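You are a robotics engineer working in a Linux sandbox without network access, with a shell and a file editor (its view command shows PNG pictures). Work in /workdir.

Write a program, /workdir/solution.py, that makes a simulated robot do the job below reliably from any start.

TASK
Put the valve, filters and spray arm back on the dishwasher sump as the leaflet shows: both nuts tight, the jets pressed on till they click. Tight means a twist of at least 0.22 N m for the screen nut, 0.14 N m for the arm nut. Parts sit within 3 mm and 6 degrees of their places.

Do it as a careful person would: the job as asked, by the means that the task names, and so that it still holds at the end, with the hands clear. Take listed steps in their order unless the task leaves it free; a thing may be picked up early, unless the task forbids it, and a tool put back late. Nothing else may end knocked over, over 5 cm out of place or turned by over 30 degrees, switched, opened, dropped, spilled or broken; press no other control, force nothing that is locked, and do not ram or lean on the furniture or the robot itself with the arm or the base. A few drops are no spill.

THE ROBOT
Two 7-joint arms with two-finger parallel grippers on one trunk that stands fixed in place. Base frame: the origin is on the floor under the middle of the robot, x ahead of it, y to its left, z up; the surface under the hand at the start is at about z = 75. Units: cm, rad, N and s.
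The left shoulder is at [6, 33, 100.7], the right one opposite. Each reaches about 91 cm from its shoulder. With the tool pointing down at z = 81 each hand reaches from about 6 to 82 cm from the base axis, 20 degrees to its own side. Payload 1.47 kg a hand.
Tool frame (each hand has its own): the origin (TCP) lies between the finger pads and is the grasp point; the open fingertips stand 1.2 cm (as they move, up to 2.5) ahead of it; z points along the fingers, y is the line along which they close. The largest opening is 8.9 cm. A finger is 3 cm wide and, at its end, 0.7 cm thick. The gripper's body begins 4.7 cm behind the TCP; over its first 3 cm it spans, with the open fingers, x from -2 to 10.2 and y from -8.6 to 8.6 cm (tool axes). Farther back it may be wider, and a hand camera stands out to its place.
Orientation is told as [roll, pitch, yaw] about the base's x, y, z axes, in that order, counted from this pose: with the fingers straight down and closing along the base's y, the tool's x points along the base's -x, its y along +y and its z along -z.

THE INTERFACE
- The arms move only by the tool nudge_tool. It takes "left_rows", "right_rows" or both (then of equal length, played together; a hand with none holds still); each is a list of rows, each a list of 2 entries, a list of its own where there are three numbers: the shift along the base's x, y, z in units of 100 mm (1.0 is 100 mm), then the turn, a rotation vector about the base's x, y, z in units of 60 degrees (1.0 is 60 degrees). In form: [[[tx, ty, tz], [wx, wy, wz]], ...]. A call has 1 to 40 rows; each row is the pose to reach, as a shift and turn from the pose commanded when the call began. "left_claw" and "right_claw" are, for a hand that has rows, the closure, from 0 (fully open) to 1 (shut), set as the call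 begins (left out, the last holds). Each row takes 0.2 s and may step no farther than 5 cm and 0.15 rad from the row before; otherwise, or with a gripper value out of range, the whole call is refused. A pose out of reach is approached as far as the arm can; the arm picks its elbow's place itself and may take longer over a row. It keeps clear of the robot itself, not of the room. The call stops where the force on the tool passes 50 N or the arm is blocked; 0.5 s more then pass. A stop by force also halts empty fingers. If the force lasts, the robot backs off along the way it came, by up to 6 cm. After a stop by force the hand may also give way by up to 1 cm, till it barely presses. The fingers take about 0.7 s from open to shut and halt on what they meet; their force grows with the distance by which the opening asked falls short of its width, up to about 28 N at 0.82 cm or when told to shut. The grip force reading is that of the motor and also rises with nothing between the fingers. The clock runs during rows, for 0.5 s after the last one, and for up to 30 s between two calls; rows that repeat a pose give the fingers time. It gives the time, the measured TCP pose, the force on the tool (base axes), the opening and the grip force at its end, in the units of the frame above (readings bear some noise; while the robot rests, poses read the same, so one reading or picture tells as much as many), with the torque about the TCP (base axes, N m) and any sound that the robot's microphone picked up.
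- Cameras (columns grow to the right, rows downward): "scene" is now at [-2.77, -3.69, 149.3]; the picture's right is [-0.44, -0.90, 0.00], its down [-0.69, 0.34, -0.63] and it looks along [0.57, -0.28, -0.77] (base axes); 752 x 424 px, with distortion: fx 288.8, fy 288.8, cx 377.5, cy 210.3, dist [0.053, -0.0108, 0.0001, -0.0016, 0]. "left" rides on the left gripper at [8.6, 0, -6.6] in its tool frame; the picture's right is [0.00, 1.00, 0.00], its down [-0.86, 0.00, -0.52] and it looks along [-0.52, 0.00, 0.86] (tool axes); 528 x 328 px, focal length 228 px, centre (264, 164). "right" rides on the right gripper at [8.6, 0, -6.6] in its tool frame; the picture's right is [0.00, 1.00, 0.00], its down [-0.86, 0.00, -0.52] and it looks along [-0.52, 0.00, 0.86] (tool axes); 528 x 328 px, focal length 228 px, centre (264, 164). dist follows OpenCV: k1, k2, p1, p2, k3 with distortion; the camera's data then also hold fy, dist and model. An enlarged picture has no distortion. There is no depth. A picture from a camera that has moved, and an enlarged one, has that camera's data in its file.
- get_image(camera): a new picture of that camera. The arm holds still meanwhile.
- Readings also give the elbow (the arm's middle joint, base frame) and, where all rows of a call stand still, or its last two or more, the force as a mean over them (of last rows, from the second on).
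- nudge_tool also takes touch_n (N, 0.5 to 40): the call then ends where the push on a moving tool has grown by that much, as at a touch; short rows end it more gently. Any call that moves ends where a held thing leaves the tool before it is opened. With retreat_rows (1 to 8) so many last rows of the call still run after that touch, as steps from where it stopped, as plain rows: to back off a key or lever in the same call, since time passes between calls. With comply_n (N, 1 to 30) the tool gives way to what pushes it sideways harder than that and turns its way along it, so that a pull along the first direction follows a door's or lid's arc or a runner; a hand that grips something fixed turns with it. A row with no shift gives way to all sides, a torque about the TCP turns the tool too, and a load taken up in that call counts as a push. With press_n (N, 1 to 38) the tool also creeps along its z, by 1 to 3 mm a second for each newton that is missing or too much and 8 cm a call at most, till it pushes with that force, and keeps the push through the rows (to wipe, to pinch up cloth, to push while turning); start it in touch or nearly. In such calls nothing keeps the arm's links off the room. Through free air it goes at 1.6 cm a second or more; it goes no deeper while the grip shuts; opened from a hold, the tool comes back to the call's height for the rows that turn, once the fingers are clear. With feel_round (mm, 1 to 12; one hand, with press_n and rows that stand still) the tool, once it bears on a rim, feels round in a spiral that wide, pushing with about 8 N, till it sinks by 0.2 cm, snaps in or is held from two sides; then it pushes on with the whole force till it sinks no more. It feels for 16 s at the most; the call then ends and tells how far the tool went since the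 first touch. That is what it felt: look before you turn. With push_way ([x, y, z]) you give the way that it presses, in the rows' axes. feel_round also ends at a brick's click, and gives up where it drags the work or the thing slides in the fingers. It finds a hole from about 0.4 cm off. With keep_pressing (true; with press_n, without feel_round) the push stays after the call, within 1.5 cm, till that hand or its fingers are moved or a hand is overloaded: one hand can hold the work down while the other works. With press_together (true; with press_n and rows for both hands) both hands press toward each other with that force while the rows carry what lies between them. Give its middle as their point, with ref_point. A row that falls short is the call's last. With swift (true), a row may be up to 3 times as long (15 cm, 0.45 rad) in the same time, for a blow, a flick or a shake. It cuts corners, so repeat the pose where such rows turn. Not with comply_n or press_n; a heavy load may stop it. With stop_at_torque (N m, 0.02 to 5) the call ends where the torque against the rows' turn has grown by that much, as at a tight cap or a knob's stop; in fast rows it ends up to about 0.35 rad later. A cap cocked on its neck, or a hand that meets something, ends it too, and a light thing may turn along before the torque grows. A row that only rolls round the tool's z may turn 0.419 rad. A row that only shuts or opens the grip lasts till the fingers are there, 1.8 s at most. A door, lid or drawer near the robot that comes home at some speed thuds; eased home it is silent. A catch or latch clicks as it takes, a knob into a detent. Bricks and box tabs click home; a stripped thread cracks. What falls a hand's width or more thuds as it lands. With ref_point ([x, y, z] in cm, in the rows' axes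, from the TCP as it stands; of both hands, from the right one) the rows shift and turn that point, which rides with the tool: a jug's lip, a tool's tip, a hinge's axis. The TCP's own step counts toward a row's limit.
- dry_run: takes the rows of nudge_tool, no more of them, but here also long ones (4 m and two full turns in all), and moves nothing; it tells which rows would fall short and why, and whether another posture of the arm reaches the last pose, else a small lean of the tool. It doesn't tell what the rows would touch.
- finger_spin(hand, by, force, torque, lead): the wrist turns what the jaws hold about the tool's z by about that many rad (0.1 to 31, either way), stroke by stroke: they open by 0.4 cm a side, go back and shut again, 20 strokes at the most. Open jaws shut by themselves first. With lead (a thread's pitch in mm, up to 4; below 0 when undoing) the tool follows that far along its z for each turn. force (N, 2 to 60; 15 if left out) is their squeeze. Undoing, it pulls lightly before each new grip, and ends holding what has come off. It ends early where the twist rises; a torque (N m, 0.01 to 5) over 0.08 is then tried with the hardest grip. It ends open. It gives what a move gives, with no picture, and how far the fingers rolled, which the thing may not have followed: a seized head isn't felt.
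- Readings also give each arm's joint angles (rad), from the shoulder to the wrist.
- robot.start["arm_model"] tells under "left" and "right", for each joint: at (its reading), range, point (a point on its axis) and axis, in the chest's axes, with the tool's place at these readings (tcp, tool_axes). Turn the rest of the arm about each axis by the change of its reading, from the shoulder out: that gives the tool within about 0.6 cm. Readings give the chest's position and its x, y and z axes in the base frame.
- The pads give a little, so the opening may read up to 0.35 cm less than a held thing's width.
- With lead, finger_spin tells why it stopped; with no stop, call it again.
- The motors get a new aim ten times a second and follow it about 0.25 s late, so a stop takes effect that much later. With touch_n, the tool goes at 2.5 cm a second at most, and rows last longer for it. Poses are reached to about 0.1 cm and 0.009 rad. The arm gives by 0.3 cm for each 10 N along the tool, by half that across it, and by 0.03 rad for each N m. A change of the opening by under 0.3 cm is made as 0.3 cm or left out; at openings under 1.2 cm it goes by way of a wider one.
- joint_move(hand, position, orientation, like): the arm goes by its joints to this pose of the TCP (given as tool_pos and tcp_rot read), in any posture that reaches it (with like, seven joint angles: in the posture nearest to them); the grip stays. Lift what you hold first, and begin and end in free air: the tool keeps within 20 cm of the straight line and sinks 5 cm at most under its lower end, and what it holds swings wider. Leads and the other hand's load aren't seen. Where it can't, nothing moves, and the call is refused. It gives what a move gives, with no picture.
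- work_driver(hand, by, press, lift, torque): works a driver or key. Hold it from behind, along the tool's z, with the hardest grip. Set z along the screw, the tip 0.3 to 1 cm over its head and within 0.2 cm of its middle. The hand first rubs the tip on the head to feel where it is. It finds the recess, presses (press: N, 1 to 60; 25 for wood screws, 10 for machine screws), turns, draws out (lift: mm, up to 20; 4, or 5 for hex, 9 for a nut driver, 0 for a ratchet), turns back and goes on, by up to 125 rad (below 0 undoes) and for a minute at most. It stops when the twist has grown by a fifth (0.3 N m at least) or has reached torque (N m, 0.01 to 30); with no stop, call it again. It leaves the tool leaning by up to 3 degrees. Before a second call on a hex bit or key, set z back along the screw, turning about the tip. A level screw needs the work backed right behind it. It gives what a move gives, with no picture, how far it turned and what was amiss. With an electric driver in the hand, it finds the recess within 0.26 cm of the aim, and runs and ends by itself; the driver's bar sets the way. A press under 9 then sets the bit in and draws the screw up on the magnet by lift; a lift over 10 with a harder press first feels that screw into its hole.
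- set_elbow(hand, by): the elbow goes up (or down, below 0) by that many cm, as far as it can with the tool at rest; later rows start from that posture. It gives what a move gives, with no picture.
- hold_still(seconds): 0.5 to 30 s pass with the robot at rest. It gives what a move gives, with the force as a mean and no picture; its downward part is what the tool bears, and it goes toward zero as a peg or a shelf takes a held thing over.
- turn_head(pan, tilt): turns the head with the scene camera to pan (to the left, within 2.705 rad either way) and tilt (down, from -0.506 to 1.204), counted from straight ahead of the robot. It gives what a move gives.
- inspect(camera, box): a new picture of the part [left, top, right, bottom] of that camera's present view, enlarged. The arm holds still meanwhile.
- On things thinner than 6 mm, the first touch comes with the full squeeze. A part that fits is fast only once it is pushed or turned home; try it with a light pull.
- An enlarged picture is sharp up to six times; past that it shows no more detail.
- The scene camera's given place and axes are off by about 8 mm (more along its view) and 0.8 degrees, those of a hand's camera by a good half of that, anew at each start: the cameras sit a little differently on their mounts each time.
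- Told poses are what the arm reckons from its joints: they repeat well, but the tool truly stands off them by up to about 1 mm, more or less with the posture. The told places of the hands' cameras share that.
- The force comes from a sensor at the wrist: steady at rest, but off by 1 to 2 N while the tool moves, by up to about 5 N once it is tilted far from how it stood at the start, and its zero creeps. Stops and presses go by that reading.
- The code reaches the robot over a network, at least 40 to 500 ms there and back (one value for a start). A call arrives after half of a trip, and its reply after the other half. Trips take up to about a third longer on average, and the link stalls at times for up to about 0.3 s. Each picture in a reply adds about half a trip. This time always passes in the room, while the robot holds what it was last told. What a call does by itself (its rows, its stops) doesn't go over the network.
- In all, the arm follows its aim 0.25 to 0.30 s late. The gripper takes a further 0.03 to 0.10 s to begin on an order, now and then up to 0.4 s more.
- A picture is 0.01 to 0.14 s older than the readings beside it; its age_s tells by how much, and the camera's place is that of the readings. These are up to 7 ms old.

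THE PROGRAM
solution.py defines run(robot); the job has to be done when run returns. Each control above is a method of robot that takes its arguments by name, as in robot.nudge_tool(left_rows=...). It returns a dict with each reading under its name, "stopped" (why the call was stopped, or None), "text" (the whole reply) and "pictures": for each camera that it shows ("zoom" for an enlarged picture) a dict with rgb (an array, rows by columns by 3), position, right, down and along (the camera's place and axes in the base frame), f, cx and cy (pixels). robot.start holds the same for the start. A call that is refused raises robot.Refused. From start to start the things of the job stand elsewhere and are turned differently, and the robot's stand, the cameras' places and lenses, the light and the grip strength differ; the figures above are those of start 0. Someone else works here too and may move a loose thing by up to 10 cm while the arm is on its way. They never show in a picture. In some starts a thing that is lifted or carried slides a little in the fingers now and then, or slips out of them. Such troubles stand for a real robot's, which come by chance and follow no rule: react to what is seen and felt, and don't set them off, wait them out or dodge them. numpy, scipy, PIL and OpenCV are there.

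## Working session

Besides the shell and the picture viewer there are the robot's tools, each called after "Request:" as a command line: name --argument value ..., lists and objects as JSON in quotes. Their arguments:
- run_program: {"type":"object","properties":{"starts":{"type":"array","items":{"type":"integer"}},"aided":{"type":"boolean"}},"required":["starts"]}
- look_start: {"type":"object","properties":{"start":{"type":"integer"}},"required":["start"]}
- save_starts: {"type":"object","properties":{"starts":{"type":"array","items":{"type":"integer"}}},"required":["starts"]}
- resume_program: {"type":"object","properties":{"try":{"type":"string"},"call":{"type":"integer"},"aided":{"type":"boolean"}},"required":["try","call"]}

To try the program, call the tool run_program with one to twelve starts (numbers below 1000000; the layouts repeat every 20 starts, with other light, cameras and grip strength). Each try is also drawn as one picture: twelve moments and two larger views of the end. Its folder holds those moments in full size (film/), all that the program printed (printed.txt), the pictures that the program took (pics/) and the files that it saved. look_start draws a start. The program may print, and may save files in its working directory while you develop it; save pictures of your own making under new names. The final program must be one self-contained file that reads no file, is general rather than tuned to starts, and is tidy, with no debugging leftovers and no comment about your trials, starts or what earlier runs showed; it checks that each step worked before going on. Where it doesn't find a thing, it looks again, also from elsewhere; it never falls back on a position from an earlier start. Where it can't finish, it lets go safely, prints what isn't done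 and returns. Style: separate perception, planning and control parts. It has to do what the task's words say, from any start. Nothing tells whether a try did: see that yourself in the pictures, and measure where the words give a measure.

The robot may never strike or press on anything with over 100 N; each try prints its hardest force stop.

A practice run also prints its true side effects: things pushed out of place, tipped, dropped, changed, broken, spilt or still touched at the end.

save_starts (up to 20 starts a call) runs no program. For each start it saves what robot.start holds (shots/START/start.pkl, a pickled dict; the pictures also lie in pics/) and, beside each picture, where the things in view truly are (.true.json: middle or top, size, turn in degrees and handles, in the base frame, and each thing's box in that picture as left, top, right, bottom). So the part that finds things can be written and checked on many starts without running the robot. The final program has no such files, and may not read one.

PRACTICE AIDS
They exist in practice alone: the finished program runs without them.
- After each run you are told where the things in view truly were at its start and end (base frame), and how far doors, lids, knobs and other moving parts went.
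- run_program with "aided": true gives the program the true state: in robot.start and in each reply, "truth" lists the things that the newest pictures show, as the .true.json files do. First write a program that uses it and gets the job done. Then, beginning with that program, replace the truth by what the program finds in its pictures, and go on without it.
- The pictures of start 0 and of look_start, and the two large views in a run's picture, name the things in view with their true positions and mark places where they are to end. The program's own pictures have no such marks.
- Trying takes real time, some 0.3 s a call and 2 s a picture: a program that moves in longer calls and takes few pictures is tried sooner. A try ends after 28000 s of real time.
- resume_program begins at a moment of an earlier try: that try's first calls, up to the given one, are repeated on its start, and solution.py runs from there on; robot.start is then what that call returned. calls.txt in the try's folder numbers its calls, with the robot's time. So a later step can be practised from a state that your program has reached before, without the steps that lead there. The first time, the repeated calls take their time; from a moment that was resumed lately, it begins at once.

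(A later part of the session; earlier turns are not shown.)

```bash
cd /workdir && sed -n '17,72p' runs/026_start1/log.txt | cut -c1-210
```

```text
[80] pick valve
[115]   fit001 pick valve q 0.76 d [0.03 0.01 0.  ] at [ 40.18 -16.29  75.  ] yaw 180.0 tilt 0.0
[115] close_on
[121]      sink -> 0.02 [ 40.15 -16.27  79.02] [  -0.   -0. -180.] F [0.1 0.  0.5] w 3.55
[122]      close_on -> None [ 40.16 -16.26  79.06] [  -0.    0. -180.] F [0.1 0.1 1.1] w 1.96
[122]   fit002 grip valve q 0.67 d [-0.06  0.06 -0.13] at [ 40.13 -16.23  74.87] yaw 180.0 tilt 0.0
[122] put_in valve
[122]         truth check valve [ 75.  -21.8  86.9] 35.0 0
[127]   fit003 grip valve q 0.67 d [-0.21  0.02 -0.23] at [ 74.85 -21.8   85.42] yaw -179.9 tilt 0.4
[127]   fit004 grip valve q 0.67 d [-0.22  0.02 -0.24] at [ 74.84 -21.8   85.41] yaw -179.9 tilt 0.4
[127]   fit005 hover sump q 0.68 d [-0.04 -0.    0.  ] at [ 69.5  -25.02  74.97] yaw 0.1 tilt 0.0
[127]         truth check valve [ 74.9 -21.8  83. ] 35.0 0
[132]         truth check valve [ 74.9 -21.8  81.1] 35.0 1
[135]      sink -> 0.01 [ 74.96 -21.88  83.91] [  -0.   -0. -180.] F [0.4 0.3 0.6] w 1.96
[135]         truth check valve [ 74.9 -21.8  79.9] 35.0 0
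[139]   fit006 confirm valve q 0.69 d [-0.02 -0.02  0.09] at [ 75.01 -21.82  78.69] yaw -179.9 tilt 0.0
[139] take screen
[139] pick screen
[143]   fit007 pick screen q 0.65 d [0.01 0.06 0.  ] at [ 90.58 -29.16  75.  ] yaw -172.4 tilt 0.0
[143] close_on
[149]      sink -> 0.04 [ 84.36 -30.02  78.23] [   0.   15. -173.] F [0.3 0.3 0.5] w 5.96
[151]      close_on -> None [ 84.36 -30.03  78.15] [   0.   15. -173.] F [0.  0.4 0.4] w 4.39
[151]   fit008 grip screen q 0.63 d [ 0.01 -0.03 -0.05] at [ 90.6  -29.18  74.95] yaw -172.3 tilt 0.0
[151] put_in screen
[151]         truth filter screen [ 72.  -24.9  93.2] 0.0 0
[156]   fit009 grip screen q 0.51 d [-0.04 -0.01 -0.09] at [ 69.5  -24.96  92.2 ] yaw -179.5 tilt 0.4
[156]   fit010 grip screen q 0.30 d [-0.38 -0.46 -0.82] at [ 69.16 -25.4   91.47] yaw 177.0 tilt 3.6
[156]   fit011 hover sump q 0.29 d [0.08 0.1  0.  ] at [ 69.63 -24.91  74.97] yaw 0.1 tilt 0.0
[156]         truth filter screen [ 72.1 -24.9  89.3] 0.0 0
[160]         truth filter screen [ 72.2 -24.8  84. ] 0.0 2
[170]      sink -> 0.34 [ 63.34 -24.8   85.6 ] [ -0.  16. 179.] F [-1.7  0.8  4.4] w 4.39
[170]         truth filter screen [ 72.  -25.1  93.5] -1.0 4
[172]   fit012 grip screen q 0.26 d [-0.15 -0.52 -0.38] at [ 69.36 -25.56  91.55] yaw 176.1 tilt 1.1
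[172]   fit013 grip screen q 0.27 d [-0.15 -0.41 -1.71] at [ 69.36 -25.45  90.21] yaw 177.2 tilt 1.1
[172]         truth filter screen [ 72.1 -24.5  95.6] 2.0 5
[175]   fit014 grip screen q 0.32 d [-0.59 -0.03  0.45] at [ 69.01 -25.04  92.72] yaw -179.6 tilt 1.0
[175]   fit015 grip screen q 0.35 d [-0.73 -0.05  0.42] at [ 68.87 -25.06  92.69] yaw -178.8 tilt 2.7
[175]         truth filter screen [ 72.9 -24.5  95. ] 1.0 2
[177]   fit016 grip screen q 0.34 d [-0.04  0.03 -0.06] at [ 69.51 -25.05  92.32] yaw -179.7 tilt 0.5
[177]   fit017 grip screen q 0.34 d [-0.05  0.03 -0.07] at [ 69.5  -25.05  92.32] yaw -179.7 tilt 0.5
[177]   fit018 hover sump q 0.43 d [0.05 0.03 0.  ] at [ 69.59 -24.98  74.97] yaw 0.1 tilt 0.0
[177]         truth filter screen [ 73.  -24.6  91.1] 1.0 2
[182]         truth filter screen [ 72.4 -24.5  90.5] 1.0 23
[188]      through [ 64.42 -24.65  89.14] F [0.2 0.4 0.7] w 4.39 ['stopped in row 30 (right hand): TOUCH']
[188]      sink -> 2.47 [ 64.42 -24.65  89.14] [  -0.   13. -179.] F [0.2 0.4 0.7] w 4.39
[188]         truth filter screen [ 72.3 -24.6  98. ] 1.0 23
[190]   fit019 grip screen q 0.15 d [ 0.45 -0.32 -0.17] at [ 69.93 -25.41  92.06] yaw 177.5 tilt 0.4
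[190]   fit020 grip screen q 0.27 d [0.07 0.06 2.79] at [ 69.55 -25.03  95.01] yaw -179.1 tilt 22.5
[190]         truth filter screen [ 73.2 -24.6  94. ] 0.0 0
[193]   fit021 grip screen q 0.38 d [-0.34 -0.02 -0.27] at [ 69.2  -24.99  91.99] yaw 179.1 tilt 1.2
[193]   fit022 grip screen q 0.40 d [-0.62 -0.06 -0.33] at [ 68.93 -25.02  91.93] yaw 179.7 tilt 0.1
[193]         truth filter screen [ 73.8 -24.6  94.3] 0.0 0
[195]   fit023 grip screen q 0.38 d [-0.03  0.06 -0.06] at [ 69.51 -24.96  92.29] yaw -179.6 tilt 0.2
[195]   fit024 grip screen q 0.31 d [-0.18 -0.01 -0.11] at [ 69.35 -25.03  92.24] yaw 179.6 tilt 0.8
[195]   fit025 hover sump q 0.23 d [0.01 0.02 0.  ] at [ 69.56 -25.    74.97] yaw 0.1 tilt 0.0
[195]         truth filter screen [ 73.9 -24.8  90.5] 0.0 1
```

```bash
cd /workdir && ls src dev && wc -l src/* && cat src/00_head.py src/10_models.py
```

```text
dev:
ba0.py
ba1.py
base.py
cal.pkl
cal2.pkl
dbg.py
e1.py
g.py
g5.pkl
geo.py
jetlib.py
k.py
lay.py
lay2.py
lib.py
log.py
mk.sh
mont.py
p1.py
p2.py
p3.py
r2.py
s1.py
s2.py
s3.py
s4.py
sheet.py
show13.py
show13b.py
t1.py
t2.py
t3.py
t4.py
t5.py
t6.py
t7.py
t8.py
v1.py
v2.py
v3.py
vis0.py
x1.py
x10.py
x11.py
x12.py
x13.py
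x2.py
x3.py
x4.py
x5.py
x6.py
x7.py
x8.py
x9.py

src:
00_head.py
10_models.py
20_views.py
30_arm.py
35_plan.py
40_control.py
50_job.py
   14 src/00_head.py
  314 src/10_models.py
  302 src/20_views.py
   54 src/30_arm.py
  159 src/35_plan.py
  136 src/40_control.py
  430 src/50_job.py
 1409 total
"""Reassemble a dishwasher sump: valve, screen, screen nut, filters, rings, spray arm, arm nut, jets.

The right hand does the work and its camera does the looking. Lengths are in cm, angles in rad,
and a pose is a 4 x 4 matrix. The file has five parts: models, perception, planning, control, the job.
"""
from dataclasses import dataclass, field, replace
from functools import cached_property, lru_cache
from itertools import islice

import cv2
import numpy as np
from scipy.optimize import least_squares
from scipy.spatial.transform import Rotation


# ======================================================================================
# Models: poses, the shapes of the things and the shape of the hand
# ======================================================================================

TABLE = 75.0
UP = np.array([0.0, 0.0, 1.0])
DEG = np.pi / 180


def pose(position=(0, 0, 0), turn=(0, 0, 0)):
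    """The pose with that position and that rotation (a rotation vector or a matrix)."""
    turn = np.asarray(turn, float)
    result = np.eye(4)
    result[:3, :3] = turn if turn.ndim == 2 else cv2.Rodrigues(turn)[0]
    result[:3, 3] = position
    return result


def level(x, y, z, yaw=0.0):
    return pose((x, y, z), (0, 0, yaw))


def inverse(frame):
    return pose(-frame[:3, 3] @ frame[:3, :3], frame[:3, :3].T)


def apply(frame, points):
    return np.asarray(points, float) @ frame[:3, :3].T + frame[:3, 3]


def shifted(frame, shift):
    return pose(shift) @ frame


def turned(frame, turn, pivot):
    return pose(pivot, turn) @ pose(-np.asarray(pivot, float)) @ frame


def turn_between(first, second):
    """The rotation vector, in base axes, that leads from the first pose to the second."""
    return Rotation.from_matrix(second[:3, :3] @ first[:3, :3].T).as_rotvec()


def yaw_of(frame):
    return np.arctan2(frame[1, 0], frame[0, 0])


def tilt_of(frame):
    return np.arccos(np.clip(frame[2, 2], -1, 1))


def wrap(angle, period=2 * np.pi):
    return (angle + period / 2) % period - period / 2


def length(vector):
    return float(np.linalg.norm(vector))


def polygon_distance(corners, u, v):
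    """Signed distance of the points (u, v) from a polygon; below zero inside it."""
    nearest = np.full(u.shape, np.inf)
    inside = np.zeros(u.shape, bool)
    for (u0, v0), (u1, v1) in zip(corners, np.roll(corners, -1, axis=0)):
        du, dv, pu, pv = u1 - u0, v1 - v0, u - u0, v - v0
        share = np.clip((pu * du + pv * dv) / (du * du + dv * dv), 0, 1)
        nearest = np.minimum(nearest, (pu - share * du) ** 2 + (pv - share * dv) ** 2)
        if dv:
            inside ^= ((v0 > v) != (v1 > v)) & (pu < pv * du / dv)
    return np.where(inside, -1, 1) * np.sqrt(nearest)


def line_edge(start, end, spacing):
    """Points along a line, each followed by the line's direction."""
    start, span = np.asarray(start, float), np.subtract(end, start)
    count = max(1, round(length(span) / spacing))
    points = start + (np.arange(count)[:, None] + 0.5) / count * span
    return np.hstack([points, np.tile(span / length(span), (count, 1))])


def circle_edge(x, y, z, radius, flutes=0.0):
    """Points along a level circle, each followed by its direction; flutes is the depth of twelve grooves."""
    count = 96 if flutes else int(np.clip(36 * radius, 20, 72))
    angle = (np.arange(count) + 0.5) * 2 * np.pi / count
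    flat = radius * (1 - flutes * np.sin(6 * angle) ** 2) * np.exp(1j * angle)
    way = np.roll(flat, -1) - np.roll(flat, 1)
    way /= abs(way)
    return np.column_stack([x + flat.real, y + flat.imag, 0 * angle + z, way.real, way.imag, 0 * angle])


class Lathe:
    """A solid turned about an upright axis; its profile lists (radius, height) or (radius, height, flutes)."""

    def __init__(self, profile, x=0.0, y=0.0, hollow=False):
        self.profile = np.array([(*corner, 0)[:3] for corner in profile], float)
        self.x, self.y, self.hollow = x, y, hollow
        self.section = np.column_stack([self.profile[:, 0] * (1 - self.profile[:, 2] / 2), self.profile[:, 1]])
        self.section[self.section[:, 0] == 0, 0] = -self.section[:, 0].max()

    def distance(self, points):
        return polygon_distance(self.section, np.hypot(points[..., 0] - self.x, points[..., 1] - self.y), points[..., 2])

    def edges(self):
        return [circle_edge(self.x, self.y, z, radius, flutes) for radius, z, flutes in self.profile if radius]

    def flanks(self, eye):
        """The straight lines where the smooth outer walls turn away from the eye."""
        lines = []
        toward = complex(eye[0] - self.x, eye[1] - self.y)
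        for (r0, z0, flutes), (r1, z1, _) in zip(self.profile, self.profile[1:]):
            if self.hollow or flutes or z1 - z0 < 0.3:
                continue
            cosine = (r0 + (r1 - r0) * (eye[2] - z0) / (z1 - z0)) / abs(toward)
            for side in (-1, 1) if abs(cosine) < 1 else ():
                way = toward / abs(toward) * np.exp(1j * side * np.arccos(cosine))
                ends = [(self.x + r * way.real, self.y + r * way.imag, z) for r, z in ((r0, z0), (r1, z1))]
                lines.append(line_edge(*ends, 0.15))
        return lines


class Slab:
    """A polygon drawn up from one height to another."""

    hollow = False

    def __init__(self, corners, bottom, top, spacing=0.4, drawn=True):
        self.corners, self.bottom, self.top = np.array(corners, float), bottom, top
        self.spacing, self.drawn = spacing, drawn

    def distance(self, points):
        side = polygon_distance(self.corners, points[..., 0], points[..., 1])
        end = np.maximum(self.bottom - points[..., 2], points[..., 2] - self.top)
        return np.hypot(np.maximum(side, 0), np.maximum(end, 0)) + np.minimum(np.maximum(side, end), 0)

    def edges(self):
        sides = zip(self.corners, np.roll(self.corners, -1, axis=0)) if self.drawn else ()
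        return [line_edge((*start, self.top), (*end, self.top), self.spacing) for start, end in sides]

    def flanks(self, eye):
        return []


class Prism(Slab):
    """A polygon in y and z, drawn along x."""

    def distance(self, points):
        return super().distance(points[..., [1, 2, 0]])


def rectangle(x0, x1, y0, y1, corner=0.0, facets=4):
    """The corners of a rectangle, rounded off by straight facets if corner is above zero."""
    angles = np.linspace(0, np.pi / 2, facets + 1) if corner else np.zeros(1)
    middles = [(x1 - corner, y1 - corner), (x0 + corner, y1 - corner), (x0 + corner, y0 + corner), (x1 - corner, y0 + corner)]
    return [(x + corner * np.cos(angle + i * np.pi / 2), y + corner * np.sin(angle + i * np.pi / 2))
            for i, (x, y) in enumerate(middles) for angle in angles]


def bore(radius, bottom, top, chamfer, x=0.0, y=0.0):
    """A hole with a chamfered mouth."""
    mouth = radius + chamfer
    return Lathe([(0, bottom), (radius, bottom), (radius, top - chamfer), (mouth, top), (mouth, top + 0.2), (0, top + 0.2)],
                 x, y, hollow=True)


class Shape:
    """A rigid thing, made of solids added and hollows cut in turn, with the edges that a camera sees on it.

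    colour is (hue in degrees, saturation); period is the turn after which it looks the same, zero if it is round.
    """

    def __init__(self, name, pieces, marks=(), colour=(35, 0.14), period=0.0):
        self.name, self.pieces, self.period = name, pieces, period
        self.tint = colour[1] * np.exp(1j * colour[0] * DEG)
        edges = np.vstack([edge for piece in pieces for edge in piece.edges()] + list(marks))
        self.edges = edges[abs(self.distance(edges[:, :3])) < 0.1]
        self.height = self.edges[:, 2].max()
        self.radius = np.hypot(self.edges[:, 0], self.edges[:, 1]).max()

    @cached_property
    def core(self):
        """Points inside it: whatever its pose, a picture shows its colour there."""
        low, high = self.edges[:, :3].min(0) * (1, 1, 0), self.edges[:, :3].max(0)
        points = np.random.default_rng(0).uniform(low, high, (4000, 3))
        return points[self.distance(points) < -0.1][:24]

    def distance(self, points):
        result = np.full(points.shape[:-1], np.inf)
        for piece in self.pieces:
            own = piece.distance(points)
            result = np.maximum(result, -own) if piece.hollow else np.minimum(result, own)
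        return result

    def outline(self, eye):
        return np.vstack([self.edges] + [line for piece in self.pieces for line in piece.flanks(eye)])


# The sump's origin is on the table under its post; x points to the end with the valve.
DECK, POST_TOP = 6.15, 12.8
WELL, VALVE_HOLE = (-8.75, 0.0), (5.5, 3.2)
SUMP = Shape("sump", [
    Slab(rectangle(-14.47, 9.45, -7.47, 7.47, 3.97), 0, DECK),
    bore(2.935, 1.68, DECK, 0.125, *WELL),
    bore(1.035, 3.55, DECK, 0.125, *VALVE_HOLE),
    Lathe([(0, DECK), (1.4, DECK), (1.4, 7.78), (1.31, 7.87), (1, 7.87), (1, POST_TOP - 0.09), (0.91, POST_TOP), (0, POST_TOP)]),
    Slab(rectangle(-2.8, 2.8, -11.8, -7.0), 0, 5.6, drawn=False),
    Slab(rectangle(-9.8, -7.2, -10.5, -7.0), 0, 4.0, drawn=False)], period=2 * np.pi)

# The leaflet leans back on a stand; its origin is in the middle of its lower edge.
LEAFLET_CORNERS = [(-21, 0, 0.2), (21, 0, 0.2), (21, -15, 26.45), (-21, -15, 26.45)]
LEAFLET = Shape("leaflet", [Prism([(0, 0), (0, 0.2), (-15, 26.45), (-19.2, 0)], -21, 21, drawn=False)],
                [line_edge(LEAFLET_CORNERS[i - 1], LEAFLET_CORNERS[i], 0.6) for i in range(4)], (36, 0.22), 2 * np.pi)

# Each part's origin is in the middle of its underside; the screen's is in the hole for the post.
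TAB, PEG, PEG_TOP = 6.05, 12.8, 2.3
VALVE = Shape("valve", [Lathe([(0, 0), (0.85, 0), (1, 0.15), (1, 2.41), (0.85, 2.56), (0, 2.56)])], colour=(4, 0.65))
SCREEN = Shape("screen", [
    Slab(rectangle(-13.53, 8.52, -6.52, 6.52, 3.45), 0, 0.3),
    Lathe([(0, -1), (1.44, -1), (1.44, 0.3), (0, 0.6)], hollow=True),
    Lathe([(0, -1), (3.0, -1), (3.0, 0.3), (0, 0.6)], *WELL, hollow=True),
    Slab(rectangle(TAB - 0.6, TAB + 0.6, -2.15, 2.15), 0.2, 1.85, spacing=0.2)], period=2 * np.pi)
SCREEN_NUT = Shape("screen nut", [Lathe([(1.45, 0, 0.06), (2.5, 0, 0.06), (2.5, 1.8, 0.06), (1.45, 1.8, 0.06)])],
                  colour=(28, 0.52), period=np.pi / 6)
FINE_FILTER = Shape("fine filter", [
    Lathe([(0, 0), (2.75, 0), (2.9, 0.15), (2.9, 4.45), (2.9, 5.6), (2.51, 5.6), (2.42, 5.51), (2.42, 0.77), (0, 0.77)])])
COARSE_FILTER = Shape("coarse filter", [
    Lathe([(0, 0), (2.3, 0), (2.4, 0.1), (2.4, 4.77), (2.04, 4.77), (2.04, 0.34), (0, 0.34)]),
    Slab(rectangle(-2.2, 2.2, -0.38, 0.38), 4.6, 5.97, spacing=0.12)], colour=(-137, 0.46), period=np.pi)
RING = Shape("ring", [Lathe([(1.04, 0), (1.8, 0), (1.8, 0.8), (1.12, 0.8), (1.04, 0.72)])], colour=(46, 0.56))
SPRAY_ARM = Shape("spray arm", [
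    Slab([(0, 2.56), (-13.95, 1.46), (-14.43, 0.98), (-14.43, -0.98), (-13.95, -1.46),
          (0, -2.56), (13.95, -1.46), (14.43, -0.98), (14.43, 0.98), (13.95, 1.46)], 0, 1.55, spacing=0.3),
    Lathe([(0, 0), (1.035, 0), (1.035, 1.58), (0, 2)], hollow=True),
    *[Lathe([(0, 1.5), (0.45, 1.6), (0.45, PEG_TOP - 0.09), (0.36, PEG_TOP), (0, PEG_TOP)], x) for x in (-PEG, PEG)]],
    marks=[circle_edge(side * x, 0, 1.6, 0.2) for side in (-1, 1) for x in (4, 7, 10)], period=np.pi)
ARM_NUT = Shape("arm nut", [Lathe([(0, 0), (1.95, 0, 0.06), (1.99, 1.58, 0.025), (1.59, 2), (0, 2)])], period=np.pi / 6)
JET = Shape("jet", [Lathe([(0, 0), (1, 0), (1, 0.9), (0.4, 1.5), (0.19, 1.5), (0, 1.5)])], colour=(101, 0.42))


@dataclass(eq=False)
class Thing:
    """A shape at a pose; quality is the share of its edges that the pictures bore out."""
    shape: Shape
    pose: np.ndarray
    quality: float = 0.0

    @property
    def place(self):
        return self.pose[:3, 3]

    @property
    def middle(self):
        return apply(self.pose, (0, 0, self.shape.height / 2))

    def distance(self, points):
        return self.shape.distance(apply(inverse(self.pose), points))


# The hand, in its tool frame.
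TOOL_DOWN = np.diag([-1.0, 1.0, -1.0])
FULL_OPENING = 8.88
CAMERA_MOUNT = pose((8.6, 0, -6.6), np.array([[0, 1, 0], [-0.8555, 0, -0.5178], [-0.5178, 0, 0.8555]]).T)
PICTURE_SIZE, FOCAL = np.array([528, 328]), 227.8


def tool_pose(position, yaw=np.pi, lean=0.0):
    """The tool pointing down, then leaning about its closing axis.

    At a yaw of pi the camera is on the side away from the robot; a lean above zero lifts the camera.
    """
    return tool_at(position, (0, lean, yaw))


def tool_angles(tool):
    """Roll, lean and yaw of a tool pose."""
    return Rotation.from_matrix(tool[:3, :3] @ TOOL_DOWN).as_euler("xyz")


def tool_at(position, angles):
    return pose(position, Rotation.from_euler("xyz", angles).as_matrix() @ TOOL_DOWN)


def fingertip(opening):
    """How far the fingertips stand ahead of the TCP."""
    return np.sqrt(5.5 ** 2 - (opening / 2 - 0.9) ** 2) - 3.0


def finger_boxes(opening):
    """The fingers as boxes (x0, x1, y0, y1, z0, z1)."""
    face, tip = opening / 2, fingertip(opening)
    one = [(-1.6, 1.6, face, face + 0.7, tip - 4.0, tip), (-1.0, 1.0, face + 0.7, face + 1.45, tip - 4.3, tip - 0.8)]
    one += [(-1.1, 1.1, face + 0.3, face + back - 2.4, tip - back - 0.6, tip - back) for back in (4.3, 4.8, 5.3, 5.8)]
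    return one + [(x0, x1, -y1, -y0, z0, z1) for x0, x1, y0, y1, z0, z1 in one]


@lru_cache(maxsize=None)
def finger_shape(opening):
    return Shape("fingers", [Slab(rectangle(*box[:4]), *box[4:], spacing=1.0) for box in finger_boxes(opening)])


def box_surface(box, spacing):
    ticks = [np.linspace(low, high, int(np.ceil((high - low) / spacing)) + 1) for low, high in np.reshape(box, (3, 2))]
    points = np.stack(np.meshgrid(*ticks), -1).reshape(-1, 3)
    return points[((points == box[::2]) | (points == box[1::2])).any(1)]


@lru_cache(maxsize=None)
def hand_surface(opening):
    """Points on the fingers, their links, the body, the camera and the wrist."""
    face, knuckle = opening / 2, fingertip(opening) - 5.9
    body = [(-1.5, 1.5, face, face + 4.2, -8.0, knuckle), (-1.5, 1.5, -face - 4.2, -face, -8.0, knuckle),
            (-2.0, 3.5, -5.1, 5.1, -12.0, -4.7), (-5.7, -2.5, -3.5, 3.5, -12.0, -8.3), (3.5, 11.2, -2.6, 2.6, -11.0, -5.5)]
    return np.vstack([box_surface(box, 1.0) for box in finger_boxes(opening)] + [box_surface(box, 1.8) for box in body]
                     + [box_surface((-4.5, 4.5, -4.5, 4.5, -28.0, -12.0), 3.0)])
```

```bash
cd /workdir && cat src/20_views.py
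```

```text
# ======================================================================================
# Perception: pictures, and fitting the models' edges to them
# ======================================================================================

OPPONENT = np.float32([[1 / 3, 1 / 3, 1 / 3], [0.9, -0.9, 0], [0.4, 0.4, -0.8]])
WORK_AREA = (15, 105, -80, 10)
SEEN, SURE = 0.25, 0.5
RAY_STEPS = np.r_[0.05, 0.1, 0.17, np.arange(0.25, 4, 0.15), np.arange(4, 14, 0.35), np.arange(14, 40, 0.8)]
FINGER_STEPS = np.arange(6, 16, 0.15)


def edge_map(rgb):
    """Thin edges as complex numbers: the size tells how sure an edge is, the angle is twice that of its normal."""
    tones = cv2.GaussianBlur(np.sqrt(rgb.astype(np.float32) + 6) @ OPPONENT.T, (0, 0), 1.2)
    gx, gy = (cv2.Scharr(tones, cv2.CV_32F, *order) / 32 for order in ((1, 0), (0, 1)))
    tensor = (gx * gx - gy * gy).sum(2) + 2j * (gx * gy).sum(2)
    strength = np.sqrt(abs(tensor))
    normal = np.sqrt(tensor) / np.maximum(strength, 1e-6)
    rows, columns = np.indices(strength.shape, np.float32)
    beside = {step: cv2.remap(strength, columns + step * normal.real, rows + step * normal.imag, cv2.INTER_LINEAR,
                              borderMode=cv2.BORDER_REPLICATE) for step in (-3, -1, 1, 3)}
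    bend = np.maximum(2 * strength - beside[-1] - beside[1], 1e-6)
    offset = (beside[1] - beside[-1]) / (2 * bend)
    ridge = np.clip(1 - abs(offset), 0, 1)
    rise = np.maximum(strength - (beside[-3] + beside[3]) / 2, 0)
    noise = 0.02 + 1.5 * np.percentile(strength, 30)
    return (ridge * rise ** 2 / (rise ** 2 + noise ** 2) * normal ** 2).astype(np.complex64)


def spread_edges(edges, width):
    """An edge map blurred so that a lone edge still scores one on its line; real and imaginary parts as two layers."""
    layers = cv2.GaussianBlur(np.dstack([edges.real, edges.imag]), (0, 0), width) * np.float32(2.5 * width)
    return layers / np.maximum(1, np.hypot(layers[..., :1], layers[..., 1:]))


def sample(image, pixels):
    grid = np.asarray(pixels, np.float32).reshape(-1, np.shape(pixels)[-2], 2)
    return cv2.remap(image, grid, None, cv2.INTER_LINEAR).reshape(*np.shape(pixels)[:-1], -1)


class View:
    """A picture with its camera. fingers is the thing that stands in the way of a hand camera."""

    def __init__(self, picture, correction, fingers=None):
        self.rgb, self.focal, self.fingers = picture["rgb"], picture["f"], fingers
        self.centre = np.array([picture["cx"], picture["cy"]]) - 0.5
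        self.told = pose(picture["position"], np.column_stack([picture[axis] for axis in ("right", "down", "along")]))
        self.camera = self.told @ correction
        self.size = np.array(self.rgb.shape[1::-1])
        self.dark = np.percentile(self.rgb.max(2), 25) + 8.0 if self.focal < 1.2 * FOCAL else 16.0
        self._edges, self._spread = None, {}

    @property
    def eye(self):
        return self.camera[:3, 3]

    def project(self, points):
        local = apply(inverse(self.camera), points)
        return self.centre + self.focal * local[..., :2] / np.maximum(local[..., 2:], 0.1)

    def shows(self, points, margin=2):
        pixels = self.project(points)
        return ((pixels > margin) & (pixels < self.size - 1 - margin)).all(-1)

    def on_plane(self, pixels, z):
        flat = (np.asarray(pixels, float) - self.centre) / self.focal
        rays = np.concatenate([flat, np.ones_like(flat[..., :1])], -1) @ self.camera[:3, :3].T
        return self.eye + rays * (z - self.eye[2]) / rays[..., 2:]

    def scale(self, point):
        """Pixels to a cm at that point."""
        return self.focal / length(point - self.eye)

    def edge_field(self, width):
        """The edges, blurred to about that many pixels."""
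        step = round(2 * np.log2(np.clip(width, 1, 24)))
        if self._edges is None:
            self._edges = edge_map(self.rgb)
        if step not in self._spread:
            self._spread[step] = spread_edges(self._edges, 2 ** (step / 2))
        return self._spread[step]

    def hidden(self, points, things):
        """Which of the points lie behind one of the things or behind the fingers."""
        way = self.eye - points
        span = np.linalg.norm(way, axis=1, keepdims=True)
        blocked = np.zeros(len(points), bool)
        for thing in filter(None, [*things, self.fingers]):
            steps = np.maximum(span - FINGER_STEPS, 0.05) if thing is self.fingers else np.minimum(RAY_STEPS, span)
            local = apply(inverse(thing.pose), points[:, None] + steps[..., None] * (way / span)[:, None])
            near = (np.hypot(local[..., 0], local[..., 1]) < thing.shape.radius) & (local[..., 2] < thing.shape.height)
            near &= ~blocked[:, None]
            inside = thing.shape.distance(local[near]) < -0.02
            blocked[np.nonzero(near)[0][inside]] = True
        return blocked

    def clear_share(self, thing, others):
        """The share of the thing that lies in the picture with nothing else before it."""
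        core = apply(thing.pose, thing.shape.core)
        return (self.shows(core) & ~self.hidden(core, others)).mean()

    def visible_edges(self, thing, others=()):
        """The edges of the thing that this view shows, in the thing's own frame."""
        edges = thing.shape.outline(apply(inverse(thing.pose), self.eye))
        edges = edges[self.shows(apply(thing.pose, edges[:, :3]))]
        return edges[~self.hidden(apply(thing.pose, edges[:, :3]), [thing, *others])]

    def colour_support(self, shape, points):
        """For each point, how well the picture shows the shape's colour there: from 0 to 1."""
        rgb = sample(self.rgb, self.project(points)) + 8.0
        tint = rgb @ np.exp(2j * np.pi * np.arange(3) / 3) / rgb.max(-1)
        bright = np.clip(2.5 * (rgb.max(-1) / self.dark - 1), 0, 1)
        return np.exp(-abs(tint - shape.tint) ** 2 / 0.09) * bright * self.shows(points)

    def edge_support(self, edges, poses, width):
        """For each pose and each edge point, how well the picture bears it out: from -1 to 1."""
        frames = (inverse(self.camera) @ poses).astype(np.float32)
        points = edges[:, :3].astype(np.float32) @ frames[:, :3, :3].transpose(0, 2, 1) + frames[:, None, :3, 3]
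        ways = edges[:, 3:].astype(np.float32) @ frames[:, :3, :3].transpose(0, 2, 1)
        flat = points[..., :2] / np.maximum(points[..., 2:], 0.1)
        du, dv = np.moveaxis(ways[..., :2] - flat * ways[..., 2:], -1, 0)
        found = sample(self.edge_field(width), self.centre + self.focal * flat)
        return (found[..., 0] * (dv * dv - du * du) - found[..., 1] * 2 * du * dv) / (du * du + dv * dv + 1e-9)


def fit(thing, views, play, others=(), axes=None, pivot=None):
    """The thing at the pose that suits the views best.

    play is how far it may be off: three shifts and three turns about the pivot, along the given axes.
    Poses are drawn at random, and the best ones of each round give the spread of the next, on ever sharper edges.
    """
    play = np.asarray(play, float)
    free = np.nonzero(play)[0]
    frame = pose(thing.middle if pivot is None else pivot, np.eye(3) if axes is None else axes)
    local = inverse(frame) @ thing.pose
    scales = [view.scale(thing.middle) for view in views]
    random = np.random.default_rng(0)

    def poses(shares):
        offsets = np.zeros((len(shares), 6))
        offsets[:, free] = shares * play[free]
        moves = np.tile(np.eye(4), (len(shares), 1, 1))
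        moves[:, :3, :3], moves[:, :3, 3] = Rotation.from_rotvec(offsets[:, 3:]).as_matrix(), offsets[:, :3]
        return frame @ moves @ local

    def edges_at(shares):
        return [view.visible_edges(Thing(thing.shape, poses(shares[None])[0]), others) for view in views]

    def support(shares, edges, width, most=400):
        stride = 1 + sum(map(len, edges)) // most
        found = [view.edge_support(seen[::stride], poses(shares), width * scale)
                 for view, seen, scale in zip(views, edges, scales) if len(seen)]
        return np.hstack(found).mean(1) if found else np.zeros(len(shares))

    def merit(shares, edges, width, most=400):
        return support(shares, edges, width, most) - 0.02 * (shares ** 2).sum(1)

    def settle(mean, spread, edges, widths):
        for width in widths:
            shares = mean + random.standard_normal((240, len(free))) @ spread
            shares[0] = mean
            best = shares[np.argsort(-merit(shares, edges, width))[:24]]
            spread = np.linalg.cholesky(1.3 * (best - mean).T @ (best - mean) / len(best) + 0.1 * spread.T @ spread).T
            mean = best.mean(0)
        return mean, spread

    travel = play[free] * np.where(free < 3, 1, min(thing.shape.radius, 10))
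    fine = max(0.015, 1 / max(scales))
    coarse = float(np.clip(travel.max() / 6, max(0.08, fine), 0.45))
    cell = np.minimum(coarse / travel, 0.5)
    edges = edges_at(np.zeros(len(free)))
    shares = random.uniform(-1, 1, (int(np.clip(2 * np.prod(1 / cell), 300, 6000)), len(free)))
    shares = shares[np.argsort(-merit(shares, edges, coarse, 160))]
    results = []
    while len(results) < 3 and len(shares):
        mean, spread = settle(shares[0], np.diag(cell), edges, np.geomspace(coarse, max(fine, coarse / 2), 3))
        seen = edges_at(mean)
        mean, spread = settle(mean, 1.5 * spread, seen, np.geomspace(max(fine, coarse / 2), fine, 5))
        results.append((merit(mean[None], seen, 1.5 * fine)[0], mean, spread, seen))
        shares = shares[(abs(shares - shares[0]) > 2 * cell).any(1)]
    _, mean, spread, seen = max(results, key=lambda result: result[0])
    mean, _ = settle(mean, spread, seen, [fine] * 3)
    enough = min(1, sum(map(len, seen)) / 30)
    return Thing(thing.shape, poses(mean[None])[0], enough * float(support(mean[None], seen, 1.5 * fine)[0]))


def recognise(thing, views, play, others, **frame):
    """As fit, but the quality also takes in whether the thing has its colour."""
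    found = fit(thing, views, play, others, **frame)
    core = apply(found.pose, thing.shape.core)
    shown = [(view, core[view.shows(core) & ~view.hidden(core, others)]) for view in views]
    colours = [view.colour_support(thing.shape, points).mean() for view, points in shown if len(points) > 2]
    return replace(found, quality=found.quality * np.sqrt(max(colours, default=1.0)))


def likely_poses(shape, rest, views, others, area, spacing):
    """Poses on the table, in the attitude rest, where the views hint at the shape; the likeliest come first."""
    edges = shape.outline(apply(inverse(rest), (0.1, 0.1, 40)))
    overhead = edges[:, None, :3] + np.array([0.4, 1.0])[:, None] * rest[2, :3]
    edges = edges[(shape.distance(overhead) > 0.1).all(1)]
    edges = edges[np.linspace(0, len(edges) - 1, 64).astype(int)]
    x, y = np.meshgrid(np.arange(*area[:2], spacing), np.arange(*area[2:], spacing))
    places = np.column_stack([x.ravel(), y.ravel(), np.full(x.size, TABLE)])
    for other in others:
        places = places[other.distance(places + 0.15 * UP) > 0]
    period = 2 * np.pi if tilt_of(rest) % np.pi > 0.1 else shape.period
    turns = int(np.ceil(period * min(shape.radius, 12) / spacing)) if period > 1 else 1
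    poses = np.array([level(0, 0, 0, period * k / turns) @ rest for k in range(turns)])[:, None].repeat(len(places), 1)
    poses[..., :3, 3] += places
    poses = poses.reshape(-1, 4, 4)
    scores = np.zeros(len(poses))
    for view in views:
        shown = np.nonzero(view.shows(poses[:, :3, 3]))[0]
        width = 0.5 * spacing * view.focal / (view.eye[2] - TABLE)
        for part in np.split(shown, range(4000, len(shown), 4000)) if len(shown) else ():
            core = shape.core @ poses[part, :3, :3].transpose(0, 2, 1) + poses[part, None, :3, 3]
            colour = view.colour_support(shape, core).mean(1)
            part, colour = part[colour > 0.25], colour[colour > 0.25]
            if len(part):
                scores[part] += colour * np.maximum(view.edge_support(edges, poses[part], width).mean(1), 0) ** 3
    while len(scores) and scores.max() > 0.0005:
        best = poses[scores.argmax()]
        scores[abs((poses - best)[:, :2] @ np.array([shape.radius / 2, 0, shape.height, 1])).max(1) < 3 * spacing] = 0
        yield best


def search(shape, views, others, area=WORK_AREA, rest=np.eye(4)):
    """The thing of that shape that the views show best in the area (x0, x1, y0, y1) of the table, or None."""
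    spacing = float(np.clip(shape.radius / 5, 0.3, 1.1))
    turn = 0 if not (shape.period or tilt_of(rest) % np.pi > 0.1) else max(2 * spacing / shape.radius, 0.12)
    guesses = (Thing(shape, guess) for guess in islice(likely_poses(shape, rest, views, others, area, spacing), 40))
    best = Thing(shape, rest)
    for guess in islice((guess for guess in guesses if any(view.clear_share(guess, others) > 0.5 for view in views)), 6):
        for view in sorted(views, key=lambda view: -view.clear_share(guess, others) ** 2 * view.scale(guess.middle))[:2]:
            found = recognise(guess, [view], [2 * spacing, 2 * spacing, 0, 0, 0, turn], others)
            found.quality *= view.clear_share(found, others)
            apart = all(other.distance(apply(found.pose, shape.core)).min() > 0 for other in others)
            if apart and found.quality > best.quality:
                best = found
        if best.quality > SURE:
            break
    return best if best.quality > SEEN else None


def calibrate(sightings):
    """How the hand camera truly sits on its mount, and where the sump stands, from (view, fitted sump) pairs.

    Returns the correction of the camera's told pose, the sump, and the worst misfit in cm.
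    """
    marks = np.array([(0, 0, POST_TOP), (0, 0, DECK), (*WELL, DECK), (*VALVE_HOLE, DECK), (-4, -6, DECK), (-4, 6, DECK)])
    seen = []
    for view, sump in sightings:
        points = apply(sump.pose, marks)
        seen.append((view.told, marks[view.shows(points)], apply(inverse(view.camera), points[view.shows(points)])))
    first = level(*sightings[0][1].place[:2], TABLE, yaw_of(sightings[0][1].pose))

    def misfits(values):
        correction, sump = pose(values[:3], values[3:6]), first @ level(*values[6:])
        gaps = [apply(inverse(told @ correction) @ sump, own) for told, own, _ in seen]
        return np.vstack([local * measured[:, 2:] / local[:, 2:] - measured + 0.2 * (local - measured)
                          for local, (_, _, measured) in zip(gaps, seen)])

    doubt = np.array([0.04] * 3 + [2.0] * 3 + [0, 0, 1.0, 0])
    values = least_squares(lambda values: np.r_[misfits(values).ravel(), doubt * values], np.zeros(10),
                           loss="soft_l1", f_scale=0.05).x
    return pose(values[:3], values[3:6]), Thing(SUMP, first @ level(*values[6:])), abs(misfits(values)).max()


class Scene:
    """The things found so far, and for each seated part the thing that carries it."""

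    def __init__(self):
        self.things, self.carriers, self.decoys, self.standing_places = [], {}, [], []

    def add(self, thing):
        self.things.append(thing)
        self.standing_places.append(thing.place[:2])

    def remove(self, thing):
        self.things.remove(thing)
        self.carriers.pop(thing, None)

    def one(self, shape):
        return next((thing for thing in self.things if thing.shape is shape), None)

    def loose(self, shape):
        return next((thing for thing in self.things if thing.shape is shape and thing not in self.carriers), None)

    def besides(self, *things):
        return [thing for thing in self.things if thing not in things]

    def move(self, thing, new_pose):
        for rider, carrier in self.carriers.items():
            if carrier is thing:
                self.move(rider, new_pose @ inverse(thing.pose) @ rider.pose)
        thing.pose = new_pose

    def on_table(self, points):
        """Which points lie between the places where things were seen to stand."""
        hull = cv2.convexHull(np.float32(self.standing_places))[:, 0].astype(float)
        return polygon_distance(hull, points[:, 0], points[:, 1]) < 0
```

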